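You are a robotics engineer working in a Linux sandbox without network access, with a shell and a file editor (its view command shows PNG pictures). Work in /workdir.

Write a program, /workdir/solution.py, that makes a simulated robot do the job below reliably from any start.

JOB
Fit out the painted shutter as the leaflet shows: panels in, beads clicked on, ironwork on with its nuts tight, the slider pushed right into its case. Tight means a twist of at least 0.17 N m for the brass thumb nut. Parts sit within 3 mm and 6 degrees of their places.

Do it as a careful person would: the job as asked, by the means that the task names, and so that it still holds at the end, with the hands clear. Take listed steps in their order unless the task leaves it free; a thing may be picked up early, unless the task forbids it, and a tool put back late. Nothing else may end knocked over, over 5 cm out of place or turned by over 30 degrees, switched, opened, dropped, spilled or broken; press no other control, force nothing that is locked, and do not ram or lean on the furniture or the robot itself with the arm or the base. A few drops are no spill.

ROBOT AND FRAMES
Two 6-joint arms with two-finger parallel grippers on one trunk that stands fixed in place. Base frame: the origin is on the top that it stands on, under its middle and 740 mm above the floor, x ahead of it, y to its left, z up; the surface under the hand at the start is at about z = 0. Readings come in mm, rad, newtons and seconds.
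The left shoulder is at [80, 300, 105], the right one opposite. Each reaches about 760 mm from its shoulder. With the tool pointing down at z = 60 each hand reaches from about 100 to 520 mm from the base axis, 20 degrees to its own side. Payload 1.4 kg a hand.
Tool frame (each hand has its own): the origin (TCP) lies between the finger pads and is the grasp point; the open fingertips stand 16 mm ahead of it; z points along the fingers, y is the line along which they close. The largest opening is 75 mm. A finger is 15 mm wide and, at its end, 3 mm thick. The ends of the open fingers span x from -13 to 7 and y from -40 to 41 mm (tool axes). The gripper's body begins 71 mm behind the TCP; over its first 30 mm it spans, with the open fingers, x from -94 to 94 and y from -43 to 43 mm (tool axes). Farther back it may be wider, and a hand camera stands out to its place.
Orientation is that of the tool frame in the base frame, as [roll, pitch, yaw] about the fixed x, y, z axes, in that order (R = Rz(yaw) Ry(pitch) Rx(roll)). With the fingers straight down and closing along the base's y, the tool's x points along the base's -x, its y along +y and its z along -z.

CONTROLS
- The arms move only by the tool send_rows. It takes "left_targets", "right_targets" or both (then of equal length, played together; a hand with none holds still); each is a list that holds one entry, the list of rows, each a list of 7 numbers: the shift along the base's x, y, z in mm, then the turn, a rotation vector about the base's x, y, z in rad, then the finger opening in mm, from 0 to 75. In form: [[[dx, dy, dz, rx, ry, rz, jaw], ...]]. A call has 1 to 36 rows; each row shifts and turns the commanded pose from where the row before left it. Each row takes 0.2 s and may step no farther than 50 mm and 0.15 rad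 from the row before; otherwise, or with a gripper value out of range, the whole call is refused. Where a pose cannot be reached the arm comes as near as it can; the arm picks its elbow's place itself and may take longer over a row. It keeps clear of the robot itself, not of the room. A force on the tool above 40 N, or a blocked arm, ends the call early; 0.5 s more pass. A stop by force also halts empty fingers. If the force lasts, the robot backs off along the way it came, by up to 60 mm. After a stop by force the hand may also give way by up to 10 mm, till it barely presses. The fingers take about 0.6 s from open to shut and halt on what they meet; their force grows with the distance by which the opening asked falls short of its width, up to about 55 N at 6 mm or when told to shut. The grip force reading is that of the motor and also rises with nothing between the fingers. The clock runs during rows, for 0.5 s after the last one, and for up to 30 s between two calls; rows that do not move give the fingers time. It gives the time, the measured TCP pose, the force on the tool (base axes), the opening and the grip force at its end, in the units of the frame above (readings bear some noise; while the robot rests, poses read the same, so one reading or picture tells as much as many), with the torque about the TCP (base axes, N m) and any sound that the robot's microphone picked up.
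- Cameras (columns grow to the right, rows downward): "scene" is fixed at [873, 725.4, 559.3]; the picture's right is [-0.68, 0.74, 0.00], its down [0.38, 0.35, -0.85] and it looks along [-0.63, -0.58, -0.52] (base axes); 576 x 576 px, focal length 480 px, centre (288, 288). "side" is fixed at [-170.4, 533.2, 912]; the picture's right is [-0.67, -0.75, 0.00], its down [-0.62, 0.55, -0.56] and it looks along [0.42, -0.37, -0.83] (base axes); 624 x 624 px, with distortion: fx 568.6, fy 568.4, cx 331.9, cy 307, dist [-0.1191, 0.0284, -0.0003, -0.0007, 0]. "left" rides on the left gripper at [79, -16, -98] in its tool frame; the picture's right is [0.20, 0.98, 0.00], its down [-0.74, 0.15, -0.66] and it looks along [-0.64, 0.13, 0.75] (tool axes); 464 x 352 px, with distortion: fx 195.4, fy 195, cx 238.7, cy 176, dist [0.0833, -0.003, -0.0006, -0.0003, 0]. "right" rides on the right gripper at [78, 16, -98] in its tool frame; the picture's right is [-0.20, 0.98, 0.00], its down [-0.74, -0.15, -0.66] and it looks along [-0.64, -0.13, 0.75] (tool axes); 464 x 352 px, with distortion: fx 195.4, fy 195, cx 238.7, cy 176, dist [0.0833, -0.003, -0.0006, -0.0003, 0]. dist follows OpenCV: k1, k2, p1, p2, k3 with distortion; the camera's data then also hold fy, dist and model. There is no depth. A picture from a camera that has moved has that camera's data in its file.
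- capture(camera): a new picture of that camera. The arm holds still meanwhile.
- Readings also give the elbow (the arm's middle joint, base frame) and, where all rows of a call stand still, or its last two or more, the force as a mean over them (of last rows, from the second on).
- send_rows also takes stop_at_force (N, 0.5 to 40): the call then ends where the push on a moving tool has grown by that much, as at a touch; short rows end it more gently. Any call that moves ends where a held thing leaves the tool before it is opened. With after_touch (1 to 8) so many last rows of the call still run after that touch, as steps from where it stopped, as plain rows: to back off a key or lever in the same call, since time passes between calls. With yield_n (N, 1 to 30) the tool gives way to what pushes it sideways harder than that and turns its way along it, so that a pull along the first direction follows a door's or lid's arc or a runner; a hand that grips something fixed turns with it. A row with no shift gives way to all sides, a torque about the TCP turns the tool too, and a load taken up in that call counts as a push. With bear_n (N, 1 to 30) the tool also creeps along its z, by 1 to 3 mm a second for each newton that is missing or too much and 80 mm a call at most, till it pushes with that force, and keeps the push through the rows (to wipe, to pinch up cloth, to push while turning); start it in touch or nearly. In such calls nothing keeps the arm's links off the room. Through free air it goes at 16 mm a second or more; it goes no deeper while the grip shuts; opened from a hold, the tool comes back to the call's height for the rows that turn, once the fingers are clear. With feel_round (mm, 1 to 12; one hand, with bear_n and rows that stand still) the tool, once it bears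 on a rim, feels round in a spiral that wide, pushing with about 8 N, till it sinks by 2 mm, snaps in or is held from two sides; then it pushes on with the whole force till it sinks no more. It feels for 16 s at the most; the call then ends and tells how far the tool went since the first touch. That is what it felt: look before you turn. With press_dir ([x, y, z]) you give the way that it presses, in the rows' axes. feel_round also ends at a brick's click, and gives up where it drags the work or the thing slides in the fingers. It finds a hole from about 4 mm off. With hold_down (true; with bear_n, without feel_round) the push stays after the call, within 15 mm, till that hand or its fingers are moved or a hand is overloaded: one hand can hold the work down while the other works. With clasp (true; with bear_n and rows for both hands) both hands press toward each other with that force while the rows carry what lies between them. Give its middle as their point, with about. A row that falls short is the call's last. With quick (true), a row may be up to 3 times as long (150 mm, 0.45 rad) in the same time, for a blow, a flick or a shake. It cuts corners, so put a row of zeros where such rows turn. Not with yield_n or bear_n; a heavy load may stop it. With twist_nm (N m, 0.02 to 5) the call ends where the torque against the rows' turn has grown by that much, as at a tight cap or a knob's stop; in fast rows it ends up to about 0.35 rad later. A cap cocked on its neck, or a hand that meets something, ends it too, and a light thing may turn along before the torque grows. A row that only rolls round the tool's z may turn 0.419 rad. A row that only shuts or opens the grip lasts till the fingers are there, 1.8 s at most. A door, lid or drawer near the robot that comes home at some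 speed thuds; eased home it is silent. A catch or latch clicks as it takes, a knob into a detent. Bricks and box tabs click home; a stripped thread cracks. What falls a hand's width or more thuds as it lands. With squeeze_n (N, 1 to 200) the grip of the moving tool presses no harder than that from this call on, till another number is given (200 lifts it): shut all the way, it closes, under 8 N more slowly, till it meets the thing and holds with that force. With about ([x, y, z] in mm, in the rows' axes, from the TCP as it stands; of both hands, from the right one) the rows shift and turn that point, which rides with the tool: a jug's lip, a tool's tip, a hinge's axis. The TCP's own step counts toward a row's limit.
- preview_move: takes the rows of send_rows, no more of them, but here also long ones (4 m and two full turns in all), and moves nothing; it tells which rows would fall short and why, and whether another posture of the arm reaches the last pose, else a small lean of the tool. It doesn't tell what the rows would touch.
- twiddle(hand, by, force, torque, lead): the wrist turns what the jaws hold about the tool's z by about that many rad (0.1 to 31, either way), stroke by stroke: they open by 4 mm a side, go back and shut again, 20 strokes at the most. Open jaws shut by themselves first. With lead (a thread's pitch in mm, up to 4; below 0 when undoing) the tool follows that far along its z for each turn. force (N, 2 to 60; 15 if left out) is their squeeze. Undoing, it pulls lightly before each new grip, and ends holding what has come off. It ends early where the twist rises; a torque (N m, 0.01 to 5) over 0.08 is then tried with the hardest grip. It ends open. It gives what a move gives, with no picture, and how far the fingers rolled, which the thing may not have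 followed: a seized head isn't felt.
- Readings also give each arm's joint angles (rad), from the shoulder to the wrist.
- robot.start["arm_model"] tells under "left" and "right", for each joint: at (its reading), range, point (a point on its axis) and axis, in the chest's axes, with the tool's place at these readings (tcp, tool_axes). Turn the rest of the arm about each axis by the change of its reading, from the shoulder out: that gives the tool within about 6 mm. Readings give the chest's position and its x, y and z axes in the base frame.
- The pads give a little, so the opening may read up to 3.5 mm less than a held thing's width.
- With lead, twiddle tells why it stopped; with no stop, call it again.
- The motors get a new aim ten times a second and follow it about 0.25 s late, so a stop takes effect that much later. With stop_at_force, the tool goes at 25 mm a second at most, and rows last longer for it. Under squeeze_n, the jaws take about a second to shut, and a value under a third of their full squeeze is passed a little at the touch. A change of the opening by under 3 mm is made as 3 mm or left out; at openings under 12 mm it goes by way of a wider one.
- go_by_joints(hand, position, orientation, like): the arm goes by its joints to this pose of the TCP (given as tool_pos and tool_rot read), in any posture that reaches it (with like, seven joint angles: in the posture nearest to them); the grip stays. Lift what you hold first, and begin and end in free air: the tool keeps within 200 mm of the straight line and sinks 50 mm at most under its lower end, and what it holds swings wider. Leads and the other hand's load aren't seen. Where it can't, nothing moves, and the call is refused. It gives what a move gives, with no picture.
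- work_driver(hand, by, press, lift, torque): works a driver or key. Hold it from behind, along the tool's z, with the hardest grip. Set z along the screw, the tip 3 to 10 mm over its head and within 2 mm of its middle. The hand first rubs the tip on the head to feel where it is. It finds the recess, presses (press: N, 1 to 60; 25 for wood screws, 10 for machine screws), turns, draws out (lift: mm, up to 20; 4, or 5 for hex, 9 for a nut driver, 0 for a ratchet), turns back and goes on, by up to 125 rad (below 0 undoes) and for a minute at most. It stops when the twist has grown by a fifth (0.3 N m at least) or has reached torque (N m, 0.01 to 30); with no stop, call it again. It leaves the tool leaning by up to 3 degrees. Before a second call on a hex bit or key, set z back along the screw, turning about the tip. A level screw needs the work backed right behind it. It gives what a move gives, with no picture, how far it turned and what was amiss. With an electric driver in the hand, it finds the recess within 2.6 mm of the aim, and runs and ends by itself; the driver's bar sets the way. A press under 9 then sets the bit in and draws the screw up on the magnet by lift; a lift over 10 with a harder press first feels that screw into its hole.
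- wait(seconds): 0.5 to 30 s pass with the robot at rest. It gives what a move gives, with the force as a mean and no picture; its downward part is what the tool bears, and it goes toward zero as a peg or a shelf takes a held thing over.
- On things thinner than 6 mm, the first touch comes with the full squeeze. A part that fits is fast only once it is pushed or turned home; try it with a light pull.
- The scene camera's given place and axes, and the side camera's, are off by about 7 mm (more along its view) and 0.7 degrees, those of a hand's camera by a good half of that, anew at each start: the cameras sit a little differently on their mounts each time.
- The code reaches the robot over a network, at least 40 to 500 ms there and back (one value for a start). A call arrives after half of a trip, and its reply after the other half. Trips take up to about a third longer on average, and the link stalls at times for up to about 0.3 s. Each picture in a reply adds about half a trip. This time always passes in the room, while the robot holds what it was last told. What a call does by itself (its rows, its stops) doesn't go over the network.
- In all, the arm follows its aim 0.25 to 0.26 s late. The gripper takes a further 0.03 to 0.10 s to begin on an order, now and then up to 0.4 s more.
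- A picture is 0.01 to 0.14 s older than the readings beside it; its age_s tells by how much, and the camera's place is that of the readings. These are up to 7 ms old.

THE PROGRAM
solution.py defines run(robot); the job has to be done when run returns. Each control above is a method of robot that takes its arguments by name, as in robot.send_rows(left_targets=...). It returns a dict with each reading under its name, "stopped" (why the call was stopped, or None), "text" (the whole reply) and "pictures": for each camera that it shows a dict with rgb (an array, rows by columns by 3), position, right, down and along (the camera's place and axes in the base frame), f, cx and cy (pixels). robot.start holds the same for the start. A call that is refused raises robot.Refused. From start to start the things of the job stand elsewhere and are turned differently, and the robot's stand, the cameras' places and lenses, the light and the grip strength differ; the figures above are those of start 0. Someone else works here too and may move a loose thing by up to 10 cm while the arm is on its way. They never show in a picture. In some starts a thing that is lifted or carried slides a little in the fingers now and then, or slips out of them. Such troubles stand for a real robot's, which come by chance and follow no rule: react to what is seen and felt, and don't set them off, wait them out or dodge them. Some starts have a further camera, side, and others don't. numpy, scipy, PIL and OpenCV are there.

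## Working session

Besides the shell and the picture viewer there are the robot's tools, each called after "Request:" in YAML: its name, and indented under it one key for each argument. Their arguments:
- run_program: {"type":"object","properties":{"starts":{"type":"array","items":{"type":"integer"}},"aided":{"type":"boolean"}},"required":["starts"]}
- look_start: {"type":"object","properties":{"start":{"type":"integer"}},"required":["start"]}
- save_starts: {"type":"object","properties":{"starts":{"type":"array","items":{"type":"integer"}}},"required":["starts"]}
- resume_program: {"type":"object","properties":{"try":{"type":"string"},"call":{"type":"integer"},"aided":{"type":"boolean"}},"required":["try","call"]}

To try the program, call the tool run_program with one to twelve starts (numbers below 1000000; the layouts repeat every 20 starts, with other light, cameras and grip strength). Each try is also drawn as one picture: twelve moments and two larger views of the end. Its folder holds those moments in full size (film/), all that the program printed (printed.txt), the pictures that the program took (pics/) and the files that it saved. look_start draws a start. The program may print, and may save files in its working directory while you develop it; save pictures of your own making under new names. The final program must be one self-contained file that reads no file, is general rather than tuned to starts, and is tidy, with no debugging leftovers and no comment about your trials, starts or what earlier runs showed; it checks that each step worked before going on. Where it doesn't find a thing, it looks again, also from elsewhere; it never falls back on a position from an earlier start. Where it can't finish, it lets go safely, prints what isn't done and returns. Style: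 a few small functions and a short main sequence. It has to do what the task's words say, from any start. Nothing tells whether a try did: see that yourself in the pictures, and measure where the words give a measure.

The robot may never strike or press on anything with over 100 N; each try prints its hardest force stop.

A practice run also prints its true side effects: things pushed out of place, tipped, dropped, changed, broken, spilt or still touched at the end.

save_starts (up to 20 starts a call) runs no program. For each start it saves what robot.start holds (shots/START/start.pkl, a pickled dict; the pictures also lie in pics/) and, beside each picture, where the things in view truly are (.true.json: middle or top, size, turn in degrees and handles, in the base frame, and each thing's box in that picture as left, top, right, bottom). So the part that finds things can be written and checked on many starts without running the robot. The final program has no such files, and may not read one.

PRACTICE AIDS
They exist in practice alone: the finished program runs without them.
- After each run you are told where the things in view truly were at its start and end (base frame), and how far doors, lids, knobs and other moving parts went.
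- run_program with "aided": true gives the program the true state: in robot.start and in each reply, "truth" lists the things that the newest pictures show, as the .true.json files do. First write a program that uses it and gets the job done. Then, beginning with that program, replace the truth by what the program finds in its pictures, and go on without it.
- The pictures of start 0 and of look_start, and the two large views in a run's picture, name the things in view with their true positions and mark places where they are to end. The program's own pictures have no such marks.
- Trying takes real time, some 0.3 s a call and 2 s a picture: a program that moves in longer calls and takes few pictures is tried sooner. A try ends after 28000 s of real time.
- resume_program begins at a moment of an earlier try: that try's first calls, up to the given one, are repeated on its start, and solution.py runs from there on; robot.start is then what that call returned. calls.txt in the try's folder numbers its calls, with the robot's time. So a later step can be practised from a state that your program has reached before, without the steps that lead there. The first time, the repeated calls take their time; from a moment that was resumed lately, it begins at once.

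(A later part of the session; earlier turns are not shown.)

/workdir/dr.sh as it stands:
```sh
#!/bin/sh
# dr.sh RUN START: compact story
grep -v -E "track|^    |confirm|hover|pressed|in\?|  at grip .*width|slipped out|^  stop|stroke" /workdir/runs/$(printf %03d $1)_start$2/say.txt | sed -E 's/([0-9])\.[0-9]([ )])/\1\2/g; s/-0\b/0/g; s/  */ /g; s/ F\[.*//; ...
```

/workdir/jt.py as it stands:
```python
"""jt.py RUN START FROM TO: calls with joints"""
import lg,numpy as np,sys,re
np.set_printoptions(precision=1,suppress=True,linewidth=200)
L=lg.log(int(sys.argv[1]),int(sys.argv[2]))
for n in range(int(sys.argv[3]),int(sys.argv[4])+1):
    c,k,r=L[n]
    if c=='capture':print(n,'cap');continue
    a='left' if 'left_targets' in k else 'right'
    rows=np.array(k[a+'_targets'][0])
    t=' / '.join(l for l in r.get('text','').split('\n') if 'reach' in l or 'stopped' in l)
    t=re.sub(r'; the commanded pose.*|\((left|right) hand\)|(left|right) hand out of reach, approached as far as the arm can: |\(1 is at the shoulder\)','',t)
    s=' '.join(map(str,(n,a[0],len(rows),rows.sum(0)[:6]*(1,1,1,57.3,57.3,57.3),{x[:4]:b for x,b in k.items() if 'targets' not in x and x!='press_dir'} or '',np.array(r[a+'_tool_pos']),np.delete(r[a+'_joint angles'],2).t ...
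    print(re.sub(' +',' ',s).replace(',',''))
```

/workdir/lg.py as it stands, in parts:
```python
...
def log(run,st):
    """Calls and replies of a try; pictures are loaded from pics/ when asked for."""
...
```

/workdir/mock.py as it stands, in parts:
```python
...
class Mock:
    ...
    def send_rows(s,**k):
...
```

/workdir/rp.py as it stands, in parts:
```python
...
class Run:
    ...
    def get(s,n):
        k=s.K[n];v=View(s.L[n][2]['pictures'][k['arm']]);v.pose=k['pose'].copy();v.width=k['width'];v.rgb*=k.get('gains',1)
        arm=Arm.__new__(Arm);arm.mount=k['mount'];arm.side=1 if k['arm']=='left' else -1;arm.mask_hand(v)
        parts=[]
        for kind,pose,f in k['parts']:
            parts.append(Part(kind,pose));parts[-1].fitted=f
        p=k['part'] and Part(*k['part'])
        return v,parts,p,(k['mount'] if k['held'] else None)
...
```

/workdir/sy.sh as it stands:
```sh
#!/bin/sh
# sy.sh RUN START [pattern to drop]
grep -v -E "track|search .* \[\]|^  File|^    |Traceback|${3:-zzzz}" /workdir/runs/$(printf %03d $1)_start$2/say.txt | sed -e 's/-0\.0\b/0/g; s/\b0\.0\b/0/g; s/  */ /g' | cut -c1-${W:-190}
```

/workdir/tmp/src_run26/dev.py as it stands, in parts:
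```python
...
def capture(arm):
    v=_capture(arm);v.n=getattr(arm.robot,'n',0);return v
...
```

Request:
run_program:
  starts: [203,223,201,202,205,206,210,212,214,216,217,219]
  aided: true

```text
start 203: the program ran to its end; ended at 270 s after 947 calls; force stops 0; side effects: none; picture: runs/028_start203/film.png
truly, at the start (base frame, mm): orange shutter panel middle [241.0, 449.0, 20.0], turned -7.0 degrees; orange shutter panel middle [361.0, 497.0, 20.0], turned -90.0 degrees; black shutter hinge middle [522.0, 512.0, 17.0], turned 76.0 degrees; black shutter hinge middle [482.0, 402.0, 17.0], turned -90.0 degrees; black bow handle middle [512.0, 220.0, 31.0], turned -90.0 degrees; black tower bolt case middle [506.0, -73.0, 18.0], turned -85.0 degrees; tower bolt slider middle [510.0, -262.0, 26.0], turned -87.0 degrees; long teal bead strip middle [302.0, -190.0, 16.0], turned -90.0 degrees; long teal bead strip middle [350.0, -190.0, 16.0], turned -90.0 degrees; long teal bead strip middle [398.0, -190.0, 16.0], turned -90.0 degrees; long teal bead strip middle [446.0, -190.0, 16.0], turned -90.0 degrees; short teal bead strip middle [156.0, 298.0, 12.0], turned -29.0 degrees; short teal bead strip middle [239.0, 358.0, 16.0], turned -90.0 degrees; short teal bead strip middle [437.0, 560.0, 16.0], turned 14.0 degrees; short teal bead strip middle [361.0, 358.0, 16.0], turned -90.0 degrees; brass thumb nut middle [219.0, -271.0, 19.0], turned -87.0 degrees
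truly, at the end (base frame, mm): orange shutter panel middle [241.0, 449.0, 20.0], turned -7.0 degrees; orange shutter panel middle [361.0, 497.0, 20.0], turned -90.0 degrees; black shutter hinge middle [522.0, 512.0, 17.0], turned 76.0 degrees; black shutter hinge middle [482.0, 402.0, 17.0], turned -90.0 degrees; black bow handle middle [512.0, 220.0, 31.0], turned -90.0 degrees; black tower bolt case middle [506.0, -73.0, 18.0], turned -85.0 degrees; tower bolt slider middle [510.0, -262.0, 26.0], turned -87.0 degrees; long teal bead strip middle [302.0, -190.0, 16.0], turned -90.0 degrees; long teal bead strip middle [350.0, -190.0, 16.0], turned -90.0 degrees; long teal bead strip middle [398.0, -190.0, 16.0], turned -90.0 degrees; long teal bead strip middle [446.0, -190.0, 16.0], turned -90.0 degrees; short teal bead strip middle [327.0, 260.0, 44.0], turned -91.0 degrees; short teal bead strip middle [239.0, 358.0, 16.0], turned -90.0 degrees; short teal bead strip middle [437.0, 560.0, 16.0], turned 14.0 degrees; short teal bead strip middle [361.0, 358.0, 16.0], turned -90.0 degrees; brass thumb nut middle [219.0, -271.0, 19.0], turned -87.0 degrees

start 223: the program ran to its end; ended at 458 s after 901 calls; force stops 0; side effects: none; picture: runs/028_start223/film.png
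truly, at the start (base frame, mm): orange shutter panel middle [241.0, 449.0, 20.0], turned -7.0 degrees; orange shutter panel middle [361.0, 497.0, 20.0], turned -90.0 degrees; black shutter hinge middle [522.0, 512.0, 17.0], turned 76.0 degrees; black shutter hinge middle [482.0, 402.0, 17.0], turned -90.0 degrees; black bow handle middle [512.0, 220.0, 31.0], turned -90.0 degrees; black tower bolt case middle [506.0, -73.0, 18.0], turned -85.0 degrees; tower bolt slider middle [510.0, -262.0, 26.0], turned -87.0 degrees; long teal bead strip middle [302.0, -190.0, 16.0], turned -90.0 degrees; long teal bead strip middle [350.0, -190.0, 16.0], turned -90.0 degrees; long teal bead strip middle [398.0, -190.0, 16.0], turned -90.0 degrees; long teal bead strip middle [446.0, -190.0, 16.0], turned -90.0 degrees; short teal bead strip middle [156.0, 298.0, 12.0], turned -29.0 degrees; short teal bead strip middle [239.0, 358.0, 16.0], turned -90.0 degrees; short teal bead strip middle [437.0, 560.0, 16.0], turned 14.0 degrees; short teal bead strip middle [361.0, 358.0, 16.0], turned -90.0 degrees; brass thumb nut middle [219.0, -271.0, 19.0], turned -87.0 degrees
truly, at the end (base frame, mm): orange shutter panel middle [241.0, 449.0, 20.0], turned -7.0 degrees; orange shutter panel middle [361.0, 497.0, 20.0], turned -90.0 degrees; black shutter hinge middle [522.0, 512.0, 17.0], turned 76.0 degrees; black shutter hinge middle [482.0, 402.0, 17.0], turned -90.0 degrees; black bow handle middle [512.0, 220.0, 31.0], turned -90.0 degrees; black tower bolt case middle [506.0, -73.0, 18.0], turned -85.0 degrees; tower bolt slider middle [510.0, -262.0, 26.0], turned -87.0 degrees; long teal bead strip middle [302.0, -190.0, 16.0], turned -90.0 degrees; long teal bead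 strip middle [350.0, -190.0, 16.0], turned -90.0 degrees; long teal bead strip middle [398.0, -190.0, 16.0], turned -90.0 degrees; long teal bead strip middle [446.0, -190.0, 16.0], turned -90.0 degrees; short teal bead strip middle [327.0, 260.0, 44.0], turned -90.0 degrees; short teal bead strip middle [239.0, 358.0, 16.0], turned -90.0 degrees; short teal bead strip middle [437.0, 560.0, 16.0], turned 14.0 degrees; short teal bead strip middle [361.0, 358.0, 16.0], turned -90.0 degrees; brass thumb nut middle [219.0, -271.0, 19.0], turned -87.0 degrees

start 201: the program ran to its end; ended at 471 s after 777 calls; force stops 0; side effects: none; picture: runs/028_start201/film.png
truly, at the start (base frame, mm): orange shutter panel middle [239.0, 397.0, 20.0], turned -90.0 degrees; orange shutter panel middle [361.0, 397.0, 20.0], turned -90.0 degrees; black shutter hinge middle [475.0, 443.0, 17.0], turned -69.0 degrees; black shutter hinge middle [482.0, 302.0, 17.0], turned -90.0 degrees; black bow handle middle [479.0, 127.0, 31.0], turned -89.0 degrees; black tower bolt case middle [512.0, -89.0, 18.0], turned -90.0 degrees; tower bolt slider middle [512.0, -302.0, 26.0], turned -90.0 degrees; long teal bead strip middle [302.0, -290.0, 16.0], turned -90.0 degrees; long teal bead strip middle [350.0, -290.0, 16.0], turned -90.0 degrees; long teal bead strip middle [398.0, -290.0, 16.0], turned -90.0 degrees; long teal bead strip middle [446.0, -290.0, 16.0], turned -90.0 degrees; short teal bead strip middle [239.0, 305.0, 16.0], turned -90.0 degrees; short teal bead strip middle [126.0, 217.0, 7.0], turned 2.0 degrees; short teal bead strip middle [361.0, 305.0, 16.0], turned -90.0 degrees; short teal bead strip middle [361.0, 258.0, 16.0], turned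 -90.0 degrees; brass thumb nut middle [233.0, -347.0, 19.0], turned -36.0 degrees
truly, at the end (base frame, mm): orange shutter panel middle [239.0, 397.0, 20.0], turned -90.0 degrees; orange shutter panel middle [361.0, 397.0, 20.0], turned -90.0 degrees; black shutter hinge middle [475.0, 443.0, 17.0], turned -69.0 degrees; black shutter hinge middle [482.0, 302.0, 17.0], turned -90.0 degrees; black bow handle middle [479.0, 127.0, 31.0], turned -89.0 degrees; black tower bolt case middle [512.0, -89.0, 18.0], turned -90.0 degrees; tower bolt slider middle [512.0, -302.0, 26.0], turned -90.0 degrees; long teal bead strip middle [302.0, -290.0, 16.0], turned -90.0 degrees; long teal bead strip middle [350.0, -290.0, 16.0], turned -90.0 degrees; long teal bead strip middle [398.0, -290.0, 16.0], turned -90.0 degrees; long teal bead strip middle [446.0, -290.0, 16.0], turned -90.0 degrees; short teal bead strip middle [239.0, 305.0, 16.0], turned -90.0 degrees; short teal bead strip middle [327.0, 160.0, 44.0], turned -91.0 degrees; short teal bead strip middle [361.0, 305.0, 16.0], turned -90.0 degrees; short teal bead strip middle [361.0, 258.0, 16.0], turned -90.0 degrees; brass thumb nut middle [233.0, -347.0, 19.0], turned -36.0 degrees

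start 202: the program ran to its end; ended at 502 s after 713 calls; force stops 0; side effects: none; picture: runs/028_start202/film.png
truly, at the start (base frame, mm): orange shutter panel middle [239.0, 447.0, 20.0], turned -90.0 degrees; orange shutter panel middle [361.0, 447.0, 20.0], turned -90.0 degrees; black shutter hinge middle [490.0, 493.0, 17.0], turned -97.0 degrees; black shutter hinge middle [476.0, 370.0, 17.0], turned 118.0 degrees; black bow handle middle [501.0, 170.0, 31.0], turned 99.0 degrees; black tower bolt case middle [512.0, -39.0, 18.0], turned -90.0 degrees; tower bolt slider middle [504.0, -242.0, 26.0], turned 69.0 degrees; long teal bead strip middle [302.0, -240.0, 16.0], turned -90.0 degrees; long teal bead strip middle [350.0, -240.0, 16.0], turned -90.0 degrees; long teal bead strip middle [398.0, -240.0, 16.0], turned -90.0 degrees; long teal bead strip middle [446.0, -240.0, 16.0], turned -90.0 degrees; short teal bead strip middle [219.0, 331.0, 16.0], turned 17.0 degrees; short teal bead strip middle [164.0, 187.0, 9.0], turned -153.0 degrees; short teal bead strip middle [361.0, 355.0, 16.0], turned -90.0 degrees; short teal bead strip middle [350.0, 306.0, 16.0], turned 83.0 degrees; brass thumb nut middle [247.0, -307.0, 19.0], turned -143.0 degrees
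truly, at the end (base frame, mm): orange shutter panel middle [239.0, 447.0, 20.0], turned -90.0 degrees; orange shutter panel middle [361.0, 447.0, 20.0], turned -90.0 degrees; black shutter hinge middle [490.0, 493.0, 17.0], turned -97.0 degrees; black shutter hinge middle [430.0, -60.0, 45.0], turned -91.0 degrees; black bow handle middle [501.0, 170.0, 31.0], turned 99.0 degrees; black tower bolt case middle [512.0, -39.0, 18.0], turned -90.0 degrees; tower bolt slider middle [504.0, -242.0, 26.0], turned 69.0 degrees; long teal bead strip middle [302.0, -240.0, 16.0], turned -90.0 degrees; long teal bead strip middle [350.0, -240.0, 16.0], turned -90.0 degrees; long teal bead strip middle [398.0, -240.0, 16.0], turned -90.0 degrees; long teal bead strip middle [446.0, -240.0, 16.0], turned -90.0 degrees; short teal bead strip middle [219.0, 331.0, 16.0], turned 17.0 degrees; short teal bead strip middle [327.0, 210.0, 44.0], turned 89.0 degrees; short teal bead strip middle [361.0, 355.0, 16.0], turned -90.0 degrees; short teal bead strip middle [350.0, 306.0, 16.0], turned 83.0 degrees; brass thumb nut middle [247.0, -307.0, 19.0], turned -142.0 degrees

start 205: the program ran to its end; ended at 186 s after 75 calls; force stops 0; side effects: none; picture: runs/028_start205/film.png
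truly, at the start (base frame, mm): orange shutter panel middle [222.0, 189.0, 20.0], turned 86.0 degrees; orange shutter panel middle [354.0, 164.0, 20.0], turned -6.0 degrees; black shutter hinge middle [494.0, 147.0, 17.0], turned 81.0 degrees; black shutter hinge middle [482.0, 52.0, 17.0], turned -90.0 degrees; black bow handle middle [512.0, -130.0, 31.0], turned -90.0 degrees; black tower bolt case middle [512.0, -339.0, 18.0], turned -90.0 degrees; tower bolt slider middle [512.0, -552.0, 26.0], turned -90.0 degrees; long teal bead strip middle [302.0, -540.0, 16.0], turned -90.0 degrees; long teal bead strip middle [350.0, -540.0, 16.0], turned -90.0 degrees; long teal bead strip middle [398.0, -540.0, 16.0], turned -90.0 degrees; long teal bead strip middle [446.0, -540.0, 16.0], turned -90.0 degrees; short teal bead strip middle [239.0, 55.0, 16.0], turned -90.0 degrees; short teal bead strip middle [167.0, -50.0, 13.0], turned 13.0 degrees; short teal bead strip middle [361.0, 55.0, 16.0], turned -90.0 degrees; short teal bead strip middle [261.0, 87.0, 16.0], turned -91.0 degrees; brass thumb nut middle [248.0, -612.0, 19.0], turned -41.0 degrees
truly, at the end (base frame, mm): orange shutter panel middle [222.0, 189.0, 20.0], turned 86.0 degrees; orange shutter panel middle [354.0, 164.0, 20.0], turned -6.0 degrees; black shutter hinge middle [494.0, 147.0, 17.0], turned 81.0 degrees; black shutter hinge middle [482.0, 52.0, 17.0], turned -90.0 degrees; black bow handle middle [512.0, -130.0, 31.0], turned -90.0 degrees; black tower bolt case middle [512.0, -339.0, 18.0], turned -90.0 degrees; tower bolt slider middle [512.0, -552.0, 26.0], turned -90.0 degrees; long teal bead strip middle [302.0, -540.0, 16.0], turned -90.0 degrees; long teal bead strip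 middle [350.0, -540.0, 16.0], turned -90.0 degrees; long teal bead strip middle [398.0, -540.0, 16.0], turned -90.0 degrees; long teal bead strip middle [446.0, -540.0, 16.0], turned -90.0 degrees; short teal bead strip middle [239.0, 55.0, 16.0], turned -90.0 degrees; short teal bead strip middle [327.0, -90.0, 44.0], turned -89.0 degrees; short teal bead strip middle [361.0, 55.0, 16.0], turned -90.0 degrees; short teal bead strip middle [261.0, 87.0, 16.0], turned -91.0 degrees; brass thumb nut middle [248.0, -612.0, 19.0], turned -41.0 degrees

start 206: the program ran to its end; ended at 133 s after 77 calls; force stops 0; side effects: none; picture: runs/028_start206/film.png
truly, at the start (base frame, mm): orange shutter panel middle [216.0, 501.0, 20.0], turned 58.0 degrees; orange shutter panel middle [361.0, 447.0, 20.0], turned -90.0 degrees; black shutter hinge middle [482.0, 460.0, 17.0], turned -90.0 degrees; black shutter hinge middle [471.0, 336.0, 17.0], turned -54.0 degrees; black bow handle middle [512.0, 170.0, 31.0], turned -90.0 degrees; black tower bolt case middle [512.0, -39.0, 18.0], turned -90.0 degrees; tower bolt slider middle [512.0, -252.0, 26.0], turned -90.0 degrees; long teal bead strip middle [302.0, -240.0, 16.0], turned -90.0 degrees; long teal bead strip middle [350.0, -240.0, 16.0], turned -90.0 degrees; long teal bead strip middle [398.0, -240.0, 16.0], turned -90.0 degrees; long teal bead strip middle [446.0, -240.0, 16.0], turned -90.0 degrees; short teal bead strip middle [222.0, 323.0, 16.0], turned -165.0 degrees; short teal bead strip middle [124.0, 180.0, 7.0], turned -3.0 degrees; short teal bead strip middle [361.0, 355.0, 16.0], turned -90.0 degrees; short teal bead strip middle [308.0, 305.0, 16.0], turned 69.0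 degrees; brass thumb nut middle [257.0, -327.0, 19.0], turned -2.0 degrees
truly, at the end (base frame, mm): orange shutter panel middle [216.0, 501.0, 20.0], turned 58.0 degrees; orange shutter panel middle [361.0, 447.0, 20.0], turned -90.0 degrees; black shutter hinge middle [482.0, 460.0, 17.0], turned -90.0 degrees; black shutter hinge middle [471.0, 336.0, 17.0], turned -54.0 degrees; black bow handle middle [512.0, 170.0, 31.0], turned -90.0 degrees; black tower bolt case middle [512.0, -39.0, 18.0], turned -90.0 degrees; tower bolt slider middle [512.0, -252.0, 26.0], turned -90.0 degrees; long teal bead strip middle [302.0, -240.0, 16.0], turned -90.0 degrees; long teal bead strip middle [350.0, -240.0, 16.0], turned -90.0 degrees; long teal bead strip middle [398.0, -240.0, 16.0], turned -90.0 degrees; long teal bead strip middle [446.0, -240.0, 16.0], turned -90.0 degrees; short teal bead strip middle [222.0, 323.0, 16.0], turned -165.0 degrees; short teal bead strip middle [327.0, 210.0, 44.0], turned 89.0 degrees; short teal bead strip middle [361.0, 355.0, 16.0], turned -90.0 degrees; short teal bead strip middle [308.0, 305.0, 16.0], turned 69.0 degrees; brass thumb nut middle [257.0, -327.0, 19.0], turned -2.0 degrees

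start 210: the program ran to its end; ended at 164 s after 71 calls; force stops 0; side effects: none; picture: runs/028_start210/film.png
truly, at the start (base frame, mm): orange shutter panel middle [211.0, 363.0, 20.0], turned 123.0 degrees; orange shutter panel middle [363.0, 426.0, 19.0], turned 66.0 degrees; black shutter hinge middle [479.0, 346.0, 17.0], turned 84.0 degrees; black shutter hinge middle [482.0, 252.0, 17.0], turned -90.0 degrees; black bow handle middle [512.0, 89.0, 31.0], turned -89.0 degrees; black tower bolt case middle [512.0, -139.0, 18.0], turned -90.0 degrees; tower bolt slider middle [512.0, -352.0, 26.0], turned -90.0 degrees; long teal bead strip middle [302.0, -340.0, 16.0], turned -90.0 degrees; long teal bead strip middle [350.0, -340.0, 16.0], turned -90.0 degrees; long teal bead strip middle [398.0, -340.0, 16.0], turned -90.0 degrees; long teal bead strip middle [446.0, -340.0, 16.0], turned -90.0 degrees; short teal bead strip middle [200.0, 236.0, 16.0], turned 65.0 degrees; short teal bead strip middle [124.0, 111.0, 7.0], turned -157.0 degrees; short teal bead strip middle [361.0, 255.0, 16.0], turned -90.0 degrees; short teal bead strip middle [361.0, 208.0, 16.0], turned -90.0 degrees; brass thumb nut middle [216.0, -440.0, 19.0], turned 58.0 degrees
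truly, at the end (base frame, mm): orange shutter panel middle [211.0, 363.0, 20.0], turned 123.0 degrees; orange shutter panel middle [363.0, 426.0, 19.0], turned 66.0 degrees; black shutter hinge middle [479.0, 346.0, 17.0], turned 84.0 degrees; black shutter hinge middle [482.0, 252.0, 17.0], turned -90.0 degrees; black bow handle middle [512.0, 89.0, 31.0], turned -89.0 degrees; black tower bolt case middle [512.0, -139.0, 18.0], turned -90.0 degrees; tower bolt slider middle [512.0, -352.0, 26.0], turned -90.0 degrees; long teal bead strip middle [302.0, -340.0, 16.0], turned -90.0 degrees; long teal bead strip middle [350.0, -340.0, 16.0], turned -90.0 degrees; long teal bead strip middle [398.0, -340.0, 16.0], turned -90.0 degrees; long teal bead strip middle [446.0, -340.0, 16.0], turned -90.0 degrees; short teal bead strip middle [200.0, 236.0, 16.0], turned 65.0 degrees; short teal bead strip middle [327.0, 110.0, 44.0], turned -91.0 degrees; short teal bead strip middle [361.0, 255.0, 16.0], turned -90.0 degrees; short teal bead strip middle [361.0, 208.0, 16.0], turned -90.0 degrees; brass thumb nut middle [216.0, -440.0, 19.0], turned 59.0 degrees

start 212: the program ran to its end; ended at 132 s after 66 calls; force stops 0; side effects: none; picture: runs/028_start212/film.png
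truly, at the start (base frame, mm): orange shutter panel middle [209.0, 361.0, 20.0], turned -10.0 degrees; orange shutter panel middle [351.0, 386.0, 20.0], turned -89.0 degrees; black shutter hinge middle [508.0, 380.0, 17.0], turned -77.0 degrees; black shutter hinge middle [500.0, 225.0, 17.0], turned 75.0 degrees; black bow handle middle [512.0, 70.0, 31.0], turned -90.0 degrees; black tower bolt case middle [512.0, -139.0, 18.0], turned -90.0 degrees; tower bolt slider middle [511.0, -318.0, 26.0], turned -103.0 degrees; long teal bead strip middle [302.0, -340.0, 16.0], turned -90.0 degrees; long teal bead strip middle [350.0, -340.0, 16.0], turned -90.0 degrees; long teal bead strip middle [398.0, -340.0, 16.0], turned -90.0 degrees; long teal bead strip middle [446.0, -340.0, 16.0], turned -90.0 degrees; short teal bead strip middle [239.0, 255.0, 16.0], turned -90.0 degrees; short teal bead strip middle [110.0, 129.0, 7.0], turned 81.0 degrees; short teal bead strip middle [399.0, 276.0, 16.0], turned -19.0 degrees; short teal bead strip middle [361.0, 208.0, 16.0], turned -90.0 degrees; brass thumb nut middle [227.0, -448.0, 19.0], turned 141.0 degrees
truly, at the end (base frame, mm): orange shutter panel middle [209.0, 361.0, 20.0], turned -10.0 degrees; orange shutter panel middle [351.0, 386.0, 20.0], turned -89.0 degrees; black shutter hinge middle [508.0, 380.0, 17.0], turned -77.0 degrees; black shutter hinge middle [500.0, 225.0, 17.0], turned 75.0 degrees; black bow handle middle [512.0, 70.0, 31.0], turned -90.0 degrees; black tower bolt case middle [512.0, -139.0, 18.0], turned -90.0 degrees; tower bolt slider middle [511.0, -318.0, 26.0], turned -103.0 degrees; long teal bead strip middle [302.0, -340.0, 16.0], turned -90.0 degrees; long teal bead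 strip middle [350.0, -340.0, 16.0], turned -90.0 degrees; long teal bead strip middle [398.0, -340.0, 16.0], turned -90.0 degrees; long teal bead strip middle [446.0, -340.0, 16.0], turned -90.0 degrees; short teal bead strip middle [239.0, 255.0, 16.0], turned -90.0 degrees; short teal bead strip middle [327.0, 110.0, 44.0], turned 90.0 degrees; short teal bead strip middle [399.0, 276.0, 16.0], turned -19.0 degrees; short teal bead strip middle [361.0, 208.0, 16.0], turned -90.0 degrees; brass thumb nut middle [227.0, -448.0, 19.0], turned 141.0 degrees

start 214: the program ran to its end; ended at 173 s after 87 calls; force stops 0; side effects: none; picture: runs/028_start214/film.png
truly, at the start (base frame, mm): orange shutter panel middle [239.0, 447.0, 20.0], turned -90.0 degrees; orange shutter panel middle [361.0, 447.0, 20.0], turned -90.0 degrees; black shutter hinge middle [509.0, 483.0, 17.0], turned -125.0 degrees; black shutter hinge middle [509.0, 350.0, 17.0], turned -79.0 degrees; black bow handle middle [512.0, 170.0, 31.0], turned -90.0 degrees; black tower bolt case middle [512.0, -39.0, 18.0], turned -90.0 degrees; tower bolt slider middle [512.0, -252.0, 26.0], turned -90.0 degrees; long teal bead strip middle [302.0, -240.0, 16.0], turned -90.0 degrees; long teal bead strip middle [350.0, -240.0, 16.0], turned -90.0 degrees; long teal bead strip middle [398.0, -240.0, 16.0], turned -90.0 degrees; long teal bead strip middle [446.0, -240.0, 16.0], turned -90.0 degrees; short teal bead strip middle [178.0, 214.0, 16.0], turned -177.0 degrees; short teal bead strip middle [227.0, 340.0, 16.0], turned 30.0 degrees; short teal bead strip middle [361.0, 355.0, 16.0], turned -90.0 degrees; short teal bead strip middle [363.0, 320.0, 16.0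], turned -87.0 degrees; brass thumb nut middle [235.0, -299.0, 19.0], turned 133.0 degrees
truly, at the end (base frame, mm): orange shutter panel middle [239.0, 447.0, 20.0], turned -90.0 degrees; orange shutter panel middle [361.0, 447.0, 20.0], turned -90.0 degrees; black shutter hinge middle [509.0, 483.0, 17.0], turned -125.0 degrees; black shutter hinge middle [509.0, 350.0, 17.0], turned -79.0 degrees; black bow handle middle [512.0, 170.0, 31.0], turned -90.0 degrees; black tower bolt case middle [512.0, -39.0, 18.0], turned -90.0 degrees; tower bolt slider middle [512.0, -253.0, 26.0], turned -90.0 degrees; long teal bead strip middle [302.0, -240.0, 16.0], turned -90.0 degrees; long teal bead strip middle [350.0, -240.0, 16.0], turned -90.0 degrees; long teal bead strip middle [398.0, -240.0, 16.0], turned -90.0 degrees; long teal bead strip middle [446.0, -240.0, 16.0], turned -90.0 degrees; short teal bead strip middle [327.0, 210.0, 44.0], turned -91.0 degrees; short teal bead strip middle [227.0, 340.0, 16.0], turned 30.0 degrees; short teal bead strip middle [361.0, 355.0, 16.0], turned -90.0 degrees; short teal bead strip middle [363.0, 320.0, 16.0], turned -87.0 degrees; brass thumb nut middle [235.0, -299.0, 19.0], turned 133.0 degrees

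start 216: the program ran to its end; ended at 339 s after 614 calls; force stops 0; side effects: none; picture: runs/028_start216/film.png
truly, at the start (base frame, mm): orange shutter panel middle [224.0, 425.0, 20.0], turned -159.0 degrees; orange shutter panel middle [358.0, 502.0, 17.0], turned -80.0 degrees; black shutter hinge middle [496.0, 413.0, 17.0], turned -117.0 degrees; black shutter hinge middle [473.0, 267.0, 17.0], turned -4.0 degrees; black bow handle middle [512.0, 120.0, 31.0], turned -90.0 degrees; black tower bolt case middle [512.0, -89.0, 18.0], turned -90.0 degrees; tower bolt slider middle [512.0, -302.0, 26.0], turned -90.0 degrees; long teal bead strip middle [302.0, -290.0, 16.0], turned -90.0 degrees; long teal bead strip middle [350.0, -290.0, 16.0], turned -90.0 degrees; long teal bead strip middle [398.0, -290.0, 16.0], turned -90.0 degrees; long teal bead strip middle [446.0, -290.0, 16.0], turned -90.0 degrees; short teal bead strip middle [239.0, 305.0, 16.0], turned -90.0 degrees; short teal bead strip middle [154.0, 218.0, 12.0], turned 144.0 degrees; short teal bead strip middle [382.0, 336.0, 16.0], turned 29.0 degrees; short teal bead strip middle [361.0, 258.0, 16.0], turned -90.0 degrees; brass thumb nut middle [245.0, -421.0, 19.0], turned -80.0 degrees
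truly, at the end (base frame, mm): orange shutter panel middle [224.0, 425.0, 20.0], turned -159.0 degrees; orange shutter panel middle [358.0, 502.0, 17.0], turned -80.0 degrees; black shutter hinge middle [430.0, 140.0, 45.0], turned -90.0 degrees; black shutter hinge middle [111.0, 95.0, 8.0], turned -135.0 degrees; black bow handle middle [512.0, 120.0, 31.0], turned -90.0 degrees; black tower bolt case middle [512.0, -89.0, 18.0], turned -90.0 degrees; tower bolt slider middle [512.0, -303.0, 26.0], turned -90.0 degrees; long teal bead strip middle [302.0, -290.0, 16.0], turned -90.0 degrees; long teal bead strip middle [350.0, -290.0, 16.0], turned -90.0 degrees; long teal bead strip middle [398.0, -290.0, 16.0], turned -90.0 degrees; long teal bead strip middle [446.0, -290.0, 16.0], turned -90.0 degrees; short teal bead strip middle [239.0, 305.0, 16.0], turned -90.0 degrees; short teal bead strip middle [327.0, 160.0, 44.0], turned 89.0 degrees; short teal bead strip middle [382.0, 336.0, 16.0], turned 29.0 degrees; short teal bead strip middle [361.0, 258.0, 16.0], turned -90.0 degrees; brass thumb nut middle [245.0, -421.0, 19.0], turned -80.0 degrees

start 217: the program ran to its end; ended at 477 s after 258 calls; force stops 1, the hardest at 395 N; side effects: sh hinge1 on the floor; picture: runs/028_start217/film.png
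truly, at the start (base frame, mm): orange shutter panel middle [221.0, 202.0, 20.0], turned -170.0 degrees; orange shutter panel middle [370.0, 241.0, 17.0], turned -113.0 degrees; black shutter hinge middle [511.0, 201.0, 17.0], turned 68.0 degrees; black shutter hinge middle [481.0, 85.0, 17.0], turned 68.0 degrees; black bow handle middle [512.0, -130.0, 31.0], turned -90.0 degrees; black tower bolt case middle [512.0, -339.0, 18.0], turned -90.0 degrees; tower bolt slider middle [512.0, -552.0, 26.0], turned -90.0 degrees; long teal bead strip middle [302.0, -540.0, 16.0], turned -90.0 degrees; long teal bead strip middle [350.0, -540.0, 16.0], turned -90.0 degrees; long teal bead strip middle [398.0, -540.0, 16.0], turned -90.0 degrees; long teal bead strip middle [446.0, -540.0, 16.0], turned -90.0 degrees; short teal bead strip middle [140.0, -69.0, 12.0], turned -81.0 degrees; short teal bead strip middle [207.0, 7.0, 16.0], turned -100.0 degrees; short teal bead strip middle [361.0, 55.0, 16.0], turned -90.0 degrees; short teal bead strip middle [361.0, 8.0, 16.0], turned -90.0 degrees; brass thumb nut middle [238.0, -663.0, 19.0], turned -151.0 degrees
truly, at the end (base frame, mm): orange shutter panel middle [221.0, 202.0, 20.0], turned -170.0 degrees; orange shutter panel middle [370.0, 241.0, 17.0], turned -113.0 degrees; black shutter hinge middle [430.0, -359.0, 45.0], turned -90.0 degrees; black shutter hinge middle [984.0, -89.0, -697.0], turned 106.0 degrees; black bow handle middle [512.0, -130.0, 31.0], turned -90.0 degrees; black tower bolt case middle [512.0, -339.0, 18.0], turned -90.0 degrees; tower bolt slider middle [512.0, -552.0, 26.0], turned -90.0 degrees; long teal bead strip middle [302.0, -540.0, 16.0], turned -90.0 degrees; long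 teal bead strip middle [350.0, -540.0, 16.0], turned -90.0 degrees; long teal bead strip middle [398.0, -540.0, 16.0], turned -90.0 degrees; long teal bead strip middle [446.0, -540.0, 16.0], turned -90.0 degrees; short teal bead strip middle [327.0, -90.0, 44.0], turned 90.0 degrees; short teal bead strip middle [207.0, 7.0, 16.0], turned -99.0 degrees; short teal bead strip middle [361.0, 55.0, 16.0], turned -90.0 degrees; short teal bead strip middle [361.0, 8.0, 16.0], turned -90.0 degrees; brass thumb nut middle [238.0, -663.0, 19.0], turned -150.0 degrees

start 219: the program ran to its end; ended at 268 s after 487 calls; force stops 0; side effects: none; picture: runs/028_start219/film.png
truly, at the start (base frame, mm): orange shutter panel middle [239.0, 447.0, 20.0], turned -90.0 degrees; orange shutter panel middle [361.0, 447.0, 20.0], turned -90.0 degrees; black shutter hinge middle [472.0, 486.0, 17.0], turned 167.0 degrees; black shutter hinge middle [476.0, 332.0, 17.0], turned 112.0 degrees; black bow handle middle [512.0, 170.0, 31.0], turned -90.0 degrees; black tower bolt case middle [512.0, -39.0, 18.0], turned -90.0 degrees; tower bolt slider middle [512.0, -252.0, 26.0], turned -90.0 degrees; long teal bead strip middle [302.0, -240.0, 16.0], turned -90.0 degrees; long teal bead strip middle [350.0, -240.0, 16.0], turned -90.0 degrees; long teal bead strip middle [398.0, -240.0, 16.0], turned -90.0 degrees; long teal bead strip middle [446.0, -240.0, 16.0], turned -90.0 degrees; short teal bead strip middle [160.0, 220.0, 9.0], turned 7.0 degrees; short teal bead strip middle [239.0, 308.0, 16.0], turned -90.0 degrees; short teal bead strip middle [361.0, 355.0, 16.0], turned -90.0 degrees; short teal bead strip middle [361.0, 308.0, 16.0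], turned -90.0 degrees; brass thumb nut middle [233.0, -331.0, 19.0], turned 96.0 degrees
truly, at the end (base frame, mm): orange shutter panel middle [239.0, 447.0, 20.0], turned -90.0 degrees; orange shutter panel middle [361.0, 447.0, 20.0], turned -90.0 degrees; black shutter hinge middle [472.0, 486.0, 17.0], turned 167.0 degrees; black shutter hinge middle [476.0, 332.0, 17.0], turned 113.0 degrees; black bow handle middle [512.0, 170.0, 31.0], turned -90.0 degrees; black tower bolt case middle [512.0, -39.0, 18.0], turned -90.0 degrees; tower bolt slider middle [512.0, -253.0, 26.0], turned -90.0 degrees; long teal bead strip middle [302.0, -240.0, 16.0], turned -90.0 degrees; long teal bead strip middle [350.0, -240.0, 16.0], turned -90.0 degrees; long teal bead strip middle [398.0, -240.0, 16.0], turned -90.0 degrees; long teal bead strip middle [446.0, -240.0, 16.0], turned -90.0 degrees; short teal bead strip middle [327.0, 210.0, 44.0], turned 90.0 degrees; short teal bead strip middle [239.0, 308.0, 16.0], turned -90.0 degrees; short teal bead strip middle [361.0, 355.0, 16.0], turned -90.0 degrees; short teal bead strip middle [361.0, 308.0, 16.0], turned -90.0 degrees; brass thumb nut middle [233.0, -331.0, 19.0], turned 96.0 degrees
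```

```bash
cd /workdir && ./dr.sh 28 217 | cut -c1-190 | head -30; for s in 203 223 201 202 216 219; do echo == $s; ./dr.sh 28 $s | cut -c1-130 | grep -v "^start\|^0\." | head -12; done 2>&1 | head -70
```

```text
0.76 0.78 0.74 0.76 0.69 0.48 0.59 [19 8 0.9] [ 0 -1 0 0 1 3 0 0.5] [111 111 105.4]
0.85 0.81 0.83 0.80 0.79 0.72 0.66 [-15 1 -1. ] [ 0 0 0 0 0 -2 0 0.4] [96 89 86.2]
start 3 missing [] ca0.87 lo0.91 sl0.92 lo0.91 lo0.90 ha0.83 lo0.88 pa0.84 sh0.87 pa0.80 hi0.84 sh0.86 nu0.90 nu0.90 nu0
short bead 33 right tilt 0 cost 0 (-187 162 0 0 0 3) -> (0 145 36 0 0 180)
 SLID (0 0 -2 0 0 0) 0.51 0.75
 ok 65 0.80
hinge 65 right tilt 35 cost 1 (154 321 9 0 0 68) -> (103 -125 36 0 0 -90)
 at grip (-69 -41 -47 10 -12 -4) TROUBLE 72 the hand does not get to it
 locate 0.10 81 hinge 3 (258 247 58 -122 0 -36)
hinge 81 left tilt 0 cost 3 (185 435 9 0 0 67) -> (-90 320 9 0 0 180)
 mistrust 0.50 0.49 0.44 [0 0 0.1]
 mistrust 0.43 0.36 0.35 [0 0 0. ]
 down
hinge 101 right tilt 0 cost 0 (-89 320 9 0 0 -179) -> (103 -125 36 0 0 -90)
 INJECT go (21, 3, 0)
 TROUBLE 121 let go on purpose
 locate 0.71 128 hinge 3 (128 -121 33 -37 37 -84)
hinge 128 right tilt 0 cost 6 (128 -121 33 -37 37 -84) -> (-90 -360 9 0 0 -90)
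 down
hinge 145 right tilt 0 cost 0 (-88 -358 9 0 0 -89) -> (103 -125 36 0 0 -90)
 rolled? 0.77 0.77 0.38 0.35 0.31 0.19 0.15 0.13 0.14 (103 -124 37 0 0 -89)
 ok 176 0.72
calls 178 previews 80 cpu 156 waited 335 wall 868 sim 476 MB 170
== 203
 search 36 short bead 65 0.62 (-164 184 9 -78 -53 53)
 locate 0.76 43 short bead 3 (-171 183 3 -2 -7 61)
short bead 43 left tilt -30 cost 5 (-171 183 3 -2 -7 61) -> (-90 120 36 0 0 90)
 down
short bead 61 left tilt 0 cost 0 (-90 118 36 0 0 90) -> (0 145 36 0 0 0)
 ok 85 0.85
calls 87 previews 860 cpu 87 waited 131 wall 649 sim 270 MB 170
== 223
 search 42 short bead 65 0.56 (-165 184 9 -78 -53 53)
 locate 0.78 49 short bead 3 (-172 183 3 0 -4 62)
short bead 49 left tilt -30 cost 4 (-172 183 3 0 -4 62) -> (-90 120 36 0 0 90)
 down
short bead 70 left tilt 0 cost 0 (-90 118 36 0 0 90) -> (0 145 36 0 0 0)
 ok 102 0.87
calls 105 previews 796 cpu 89 waited 158 wall 744 sim 457 MB 170
== 201
short bead 36 left tilt -15 cost 4 (-201 201 0 0 0 91) -> (-90 120 36 0 0 -90)
 mistrust 0.52 0.41 0.41 [0 0 0.3]
 down
short bead 56 left tilt 0 cost 0 (-90 119 36 0 0 -90) -> (0 145 36 0 0 0)
 ok 89 0.81
calls 91 previews 686 cpu 84 waited 160 wall 753 sim 471 MB 170
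== 202
 locate 0.72 39 short bead 3 (-170 122 7 66 68 72)
short bead 39 left tilt 0 cost 3 (-156 122 8 -70 -72 69) -> (-188 400 4 -23 23 -87)
 mistrust 0.53 0.47 0.45 [0. 0 0. ]
 down
 locate 0.65 64 short bead 3 (-187 398 -1 0 0 89)
short bead 64 left tilt 0 cost 0 (-187 398 -1 0 0 -90) -> (0 145 36 0 0 180)
 mistrust 0.51 0.44 0.42 [0. 0 0. ]
 ok 92 0.77
hinge 92 left tilt 0 cost 3 (149 305 8 0 0 118) -> (-215 40 0 0 0 -135)
 down
hinge 112 right tilt 20 cost 0 (-214 40 0 0 0 -135) -> (103 -125 36 0 0 -90)
 at grip (-5 0 -14 0 0 0) TROUBLE 122 the hand does not get to it
== 216
 locate 0.76 37 short bead 3 (-174 204 5 4 1 -124)
short bead 37 left tilt 0 cost 4 (-174 204 5 1 -3 55) -> (-90 120 36 0 0 -90)
 down
short bead 55 left tilt 0 cost 0 (-89 120 36 0 0 -90) -> (0 145 36 0 0 0)
 ok 83 0.83
hinge 83 left tilt 0 cost 0 (146 251 9 0 0 -3) -> (103 125 36 0 0 -90)
 INJECT go (21, 3, 0)
 TROUBLE 104 let go on purpose
 locate 0.71 111 hinge 3 (127 128 35 -40 40 -83)
hinge 111 left tilt 20 cost 4 (127 128 35 -40 40 -83) -> (-217 82 13 -12 30 -132)
 down
hinge 130 left tilt 15 cost 0 (168 398 9 0 0 -116) -> (103 125 36 0 0 -90)
== 219
 locate 0.78 37 short bead 3 (-175 154 9 64 74 75)
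short bead 37 left tilt -15 cost 4 (-161 156 9 -65 -76 75) -> (86 -40 41 -23 23 -87)
 down
 locate 0.79 60 short bead 3 (90 -39 37 2 -2 -89)
short bead 60 left tilt 5 cost 0 (90 -39 37 2 -2 -89) -> (0 145 36 0 0 0)
 ok 88 0.76
calls 90 previews 397 cpu 81 waited 142 wall 620 sim 268 MB 169
```

```bash
cd /workdir && W=200 ./sy.sh 28 217 "track" | grep -A6 "^hinge 65" | cut -c1-220; python jt.py 28 217 66 73 | cut -c1-250; python rp.py 28 217 68,70 >/dev/null; python - <<'E'
import lg
L=lg.log(28,217);print([ (n,c) for n,(c,k,r) in enumerate(L) if 65<n<73 and c=='capture']);print(L[72][2]['text'][-700:])
E
```

```text
hinge 65 right tilt 35 cost 1.8 (154.9 321.0 9.0 0.1 0 68.2) -> (103.1 -125.0 36.7 0 0 -90.0)
 confirm 67 0.75 (0.7 1.5 0.2 0 -0.2 0.8) 0.15
 confirm 69 0.79 (-1.0 -0.6 0.3 -0.1 -0.1 -0.4) 0.00
 at grip (-69.8 -41.5 -47.2 10.8 -12.4 -4.6) TROUBLE 72 the hand does not get to it F[-1.6 -0.8 -1.1] w29.5 heard: thud / stops so far: 1, the hardest at 395 N / row 2: the force on the tool passed it
 locate 0.10 81 hinge 3 0.00 0.00 0.00 0.00 0.00 0.00 0.00 0.00 0.00 0.00 0.00 0.00 0.00 0.00 0.00 0.00 0.00 0.00 0.00 0.10 0.06 0.00 (258.2 247.7 58.5 -122.7 -0.8 -36.8)
hinge 81 left tilt 0 cost 3.3 (185.4 435.9 9.0 0 0 67.8) -> (-90.0 320.0 9.0 0 0 180.0)
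 mistrust 0.50 0.49 0.44 [0.1 0.1 0.1]
66 r 18 [123.9 176.1 -25.1 25.9 -30.2 64.2] [452.7 79.2 79.2] [0.721 0.803 0.935 0.883 1.316 -0.387] F [-0.5 0.6 0.6] 75.0 
67 cap
68 r 2 [ -0.8 4. -33.1 0.7 0.2 1.6] {'stop': 20} [451.8 83.4 46.3] [0.721 0.817 1.044 0.764 1.288 -0.41] F [1. 0.5 0.4] 26.5 
69 cap
70 r 2 [ 2.6 4.2 -2.9 -0. -0.4 -0.6] {'stop': 20} [454.2 87.8 42.5] [0.726 0.831 1.037 0.747 1.299 -0.405] F [-1.1 -1.4 -0.2] 26.5 
71 r 2 [ 0.1 -0. -16.1 -0.1 0.3 -0.3] {'stop': 20} [455.1 88.3 27.9] [0.726 0.845 1.068 0.702 1.297 -0.4] F [ 0.4 0.1 -0.6] 26.5 
72 r 2 [-0.8 -0.5 -1.5 -0.1 -0.1 -0.1] {'stop': 20} [505. 100.8 102.5] [0.71 0.756 1.051 0.531 1.379 -0.426] F [-1.6 -0.8 -1.1] 29.5 stopped in row 2 : the force on the tool passed its limit at 395 N (the readings are from after the stop)
73 r 3 [ 0. -0.3 30. 0. -0. 0. ] [504.1 98.9 135.5] [0.709 0.761 0.908 0.672 1.379 -0.426] F [-2.3 -2.2 -0.4] 26.5 
[(67, 'capture'), (69, 'capture')]
: [30.1, 277.8, 362.9]
right_tool_pos: [505.0, 100.8, 102.5]
right_tool_rot: [-2.887, 0.791, -1.817]
right_force: [-1.6, -0.8, -1.1]
right_moment: [0.03, 0.03, 0.01]
right_gripper_width: 29.5
right_grip_force: 0.1
right_joint angles: [0.71, 0.756, 0.0, 1.051, 0.531, 1.379, -0.426]
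right_elbow: [212.2, -169.0, 296.9]
right joints allow a turn about the tool's z of: [2.443, -1.571]
chest position: [-0.1, 0.1, 105.0]
chest axes: [[1.0, 0.0001, 0.0], [-0.0001, 1.0, 0.0], [0.0, 0.0, 1.0]]
heard: thud
stops so far: 1, the hardest at 395 N
stopped in row 2 (right hand): the force on the tool passed its limit at 395 N (the readings are from after the stop); the commanded pose is now the measured oneTraceback (most recent call last):
  File "/workdir/rp.py", line 34, in <module>
    if len(sys.argv)>3: show(r,[int(a) for a in sys.argv[3].split(',')],w=int(sys.argv[4]) if len(sys.argv)>4 else None)
                        ~~~~^^^^^^^^^^^^^^^^^^^^^^^^^^^^^^^^^^^^^^^^^^^^^^^^^^^^^^^^^^^^^^^^^^^^^^^^^^^^^^^^^^^^^^^^^^^^
  File "/workdir/rp.py", line 31, in show
    lg.sheet([detail(*r.get(n),**k) for n in ns],path,cols=cols,labels=ns)
                      ~~~~~^^^
  File "/workdir/rp.py", line 6, in get
    k=s.K[n];v=View(s.L[n][2]['pictures'][k['arm']]);v.pose=k['pose'].copy();v.width=k['width'];v.rgb*=k.get('gains',1)
      ~~~^^^
KeyError: 68
```

View /workdir/v/a.png

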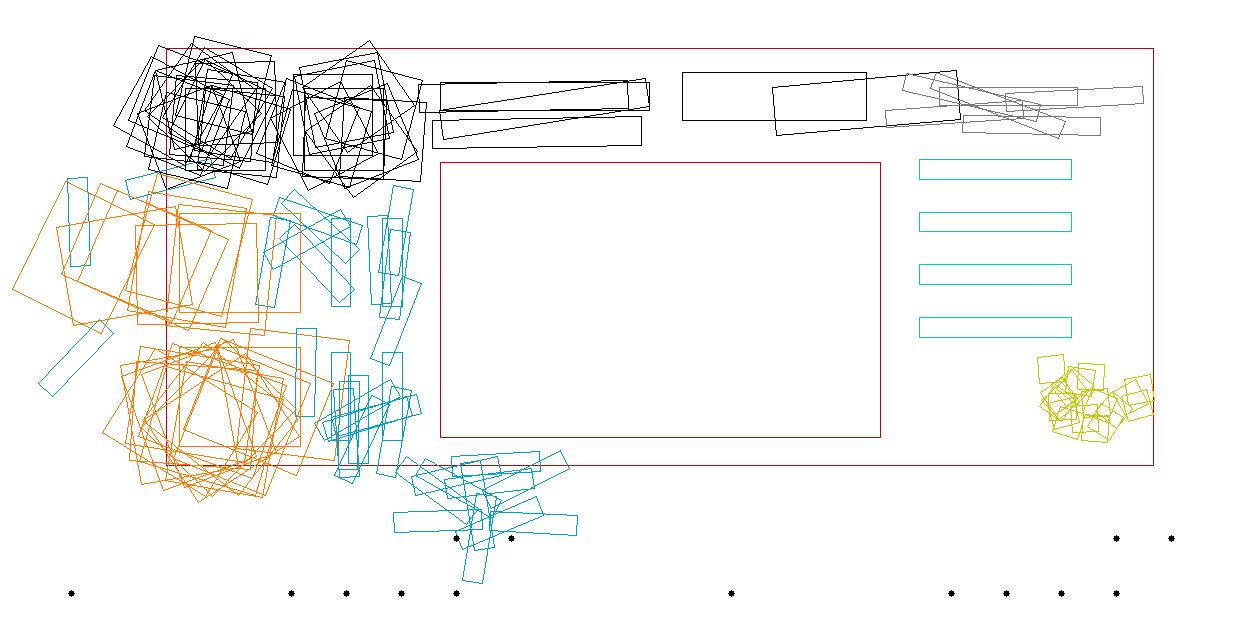

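```bash
cd /workdir && grep -n -B5 -A1 "395" runs/028_start217/calls.txt | cut -c1-200 | head -12; head -3 runs/028_start217/calls.txt | cut -c1-200; python - <<'E'
import lg
L=lg.log(28,217)
for n in range(68,74):print(n,L[n][2].get('time_s'),L[n][1] if n==72 else '')
E
python rp.py 28 217 67,69 200
```

```text
1 2.7 s send_rows
2 4.4 s send_rows
3 4.9 s capture
68 178.2 
69 None 
70 180.2 
71 182.0 
72 183.5 {'right_targets': [[[-0.7582030990710678, -0.5303804555877605, -1.4735064554243955, -0.001493436, -0.001373716, -0.002311659, 27.0], [0.0, 0.0, 0.0, -0.0, 0.0, 0.0, 27.0]]], 'stop_at_force': 20}
73 185.0 
```

View /workdir/v/a.png

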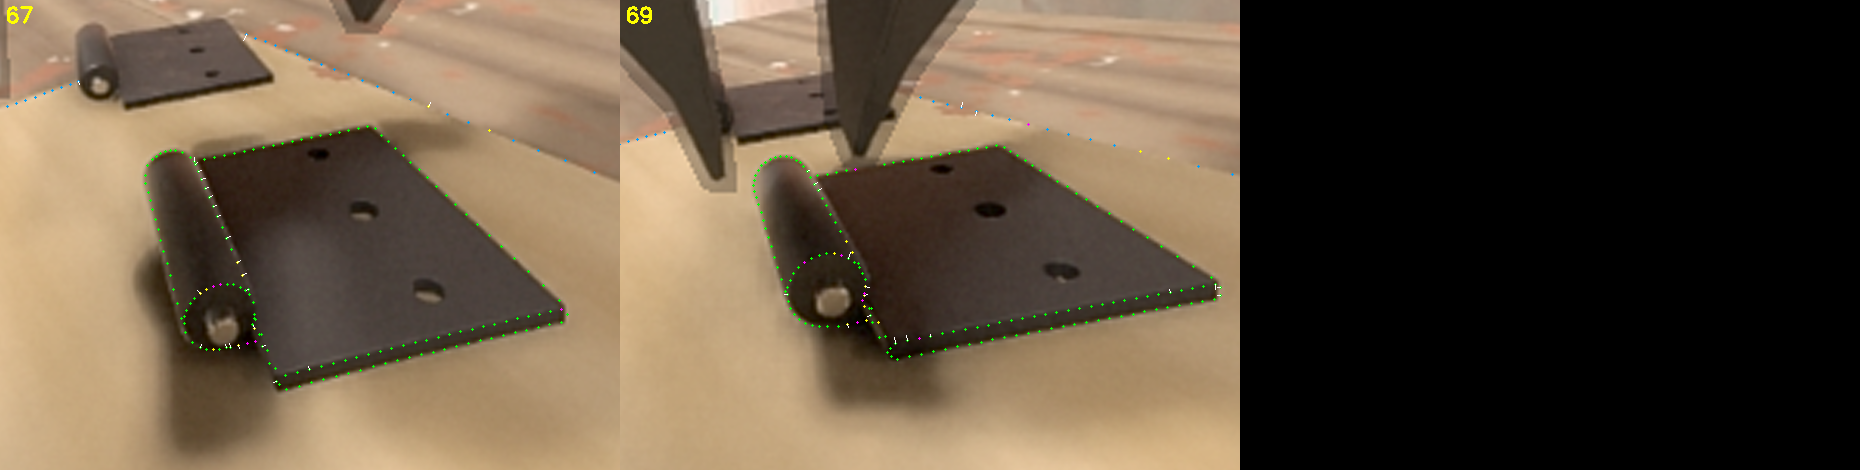

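```bash
cd /workdir && grep -n " 18[0-5]\.[0-9] s" runs/028_start217/calls.txt | cut -c1-150; cat > solution.py <<'E'
import numpy as np
def run(robot):
    def show(tag,r):
        print(tag,r.get('time_s'),r.get('right_tool_pos'),r.get('right_force'),r.get('right_gripper_width'),r.get('stopped'),[(t['centre'],t.get('tilt')) for t in r.get('truth') or [] if 'hinge' in t['name']])
    show('start',robot.start)
    show('move',robot.send_rows(right_targets=[[[-0.7582030990710678, -0.5303804555877605, -1.4735064554243955, -0.001493436, -0.001373716, -0.002311659, 27.0], [0.0, 0.0, 0.0, -0.0, 0.0, 0.0, 27.0]]],stop_at_force=20))
    show('cap',robot.capture(camera='right'))
    for k in range(8):
        show('down',robot.send_rows(right_targets=[[[0,0,-1.5,0,0,0,27.0],[0,0,0,0,0,0,27.0]]],stop_at_force=20))
    show('cap',robot.capture(camera='right'))
E
```

```text
70:70 180.2 s send_rows
71:71 182.0 s send_rows
72:72 183.5 s send_rows
73:73 185.0 s send_rows
```

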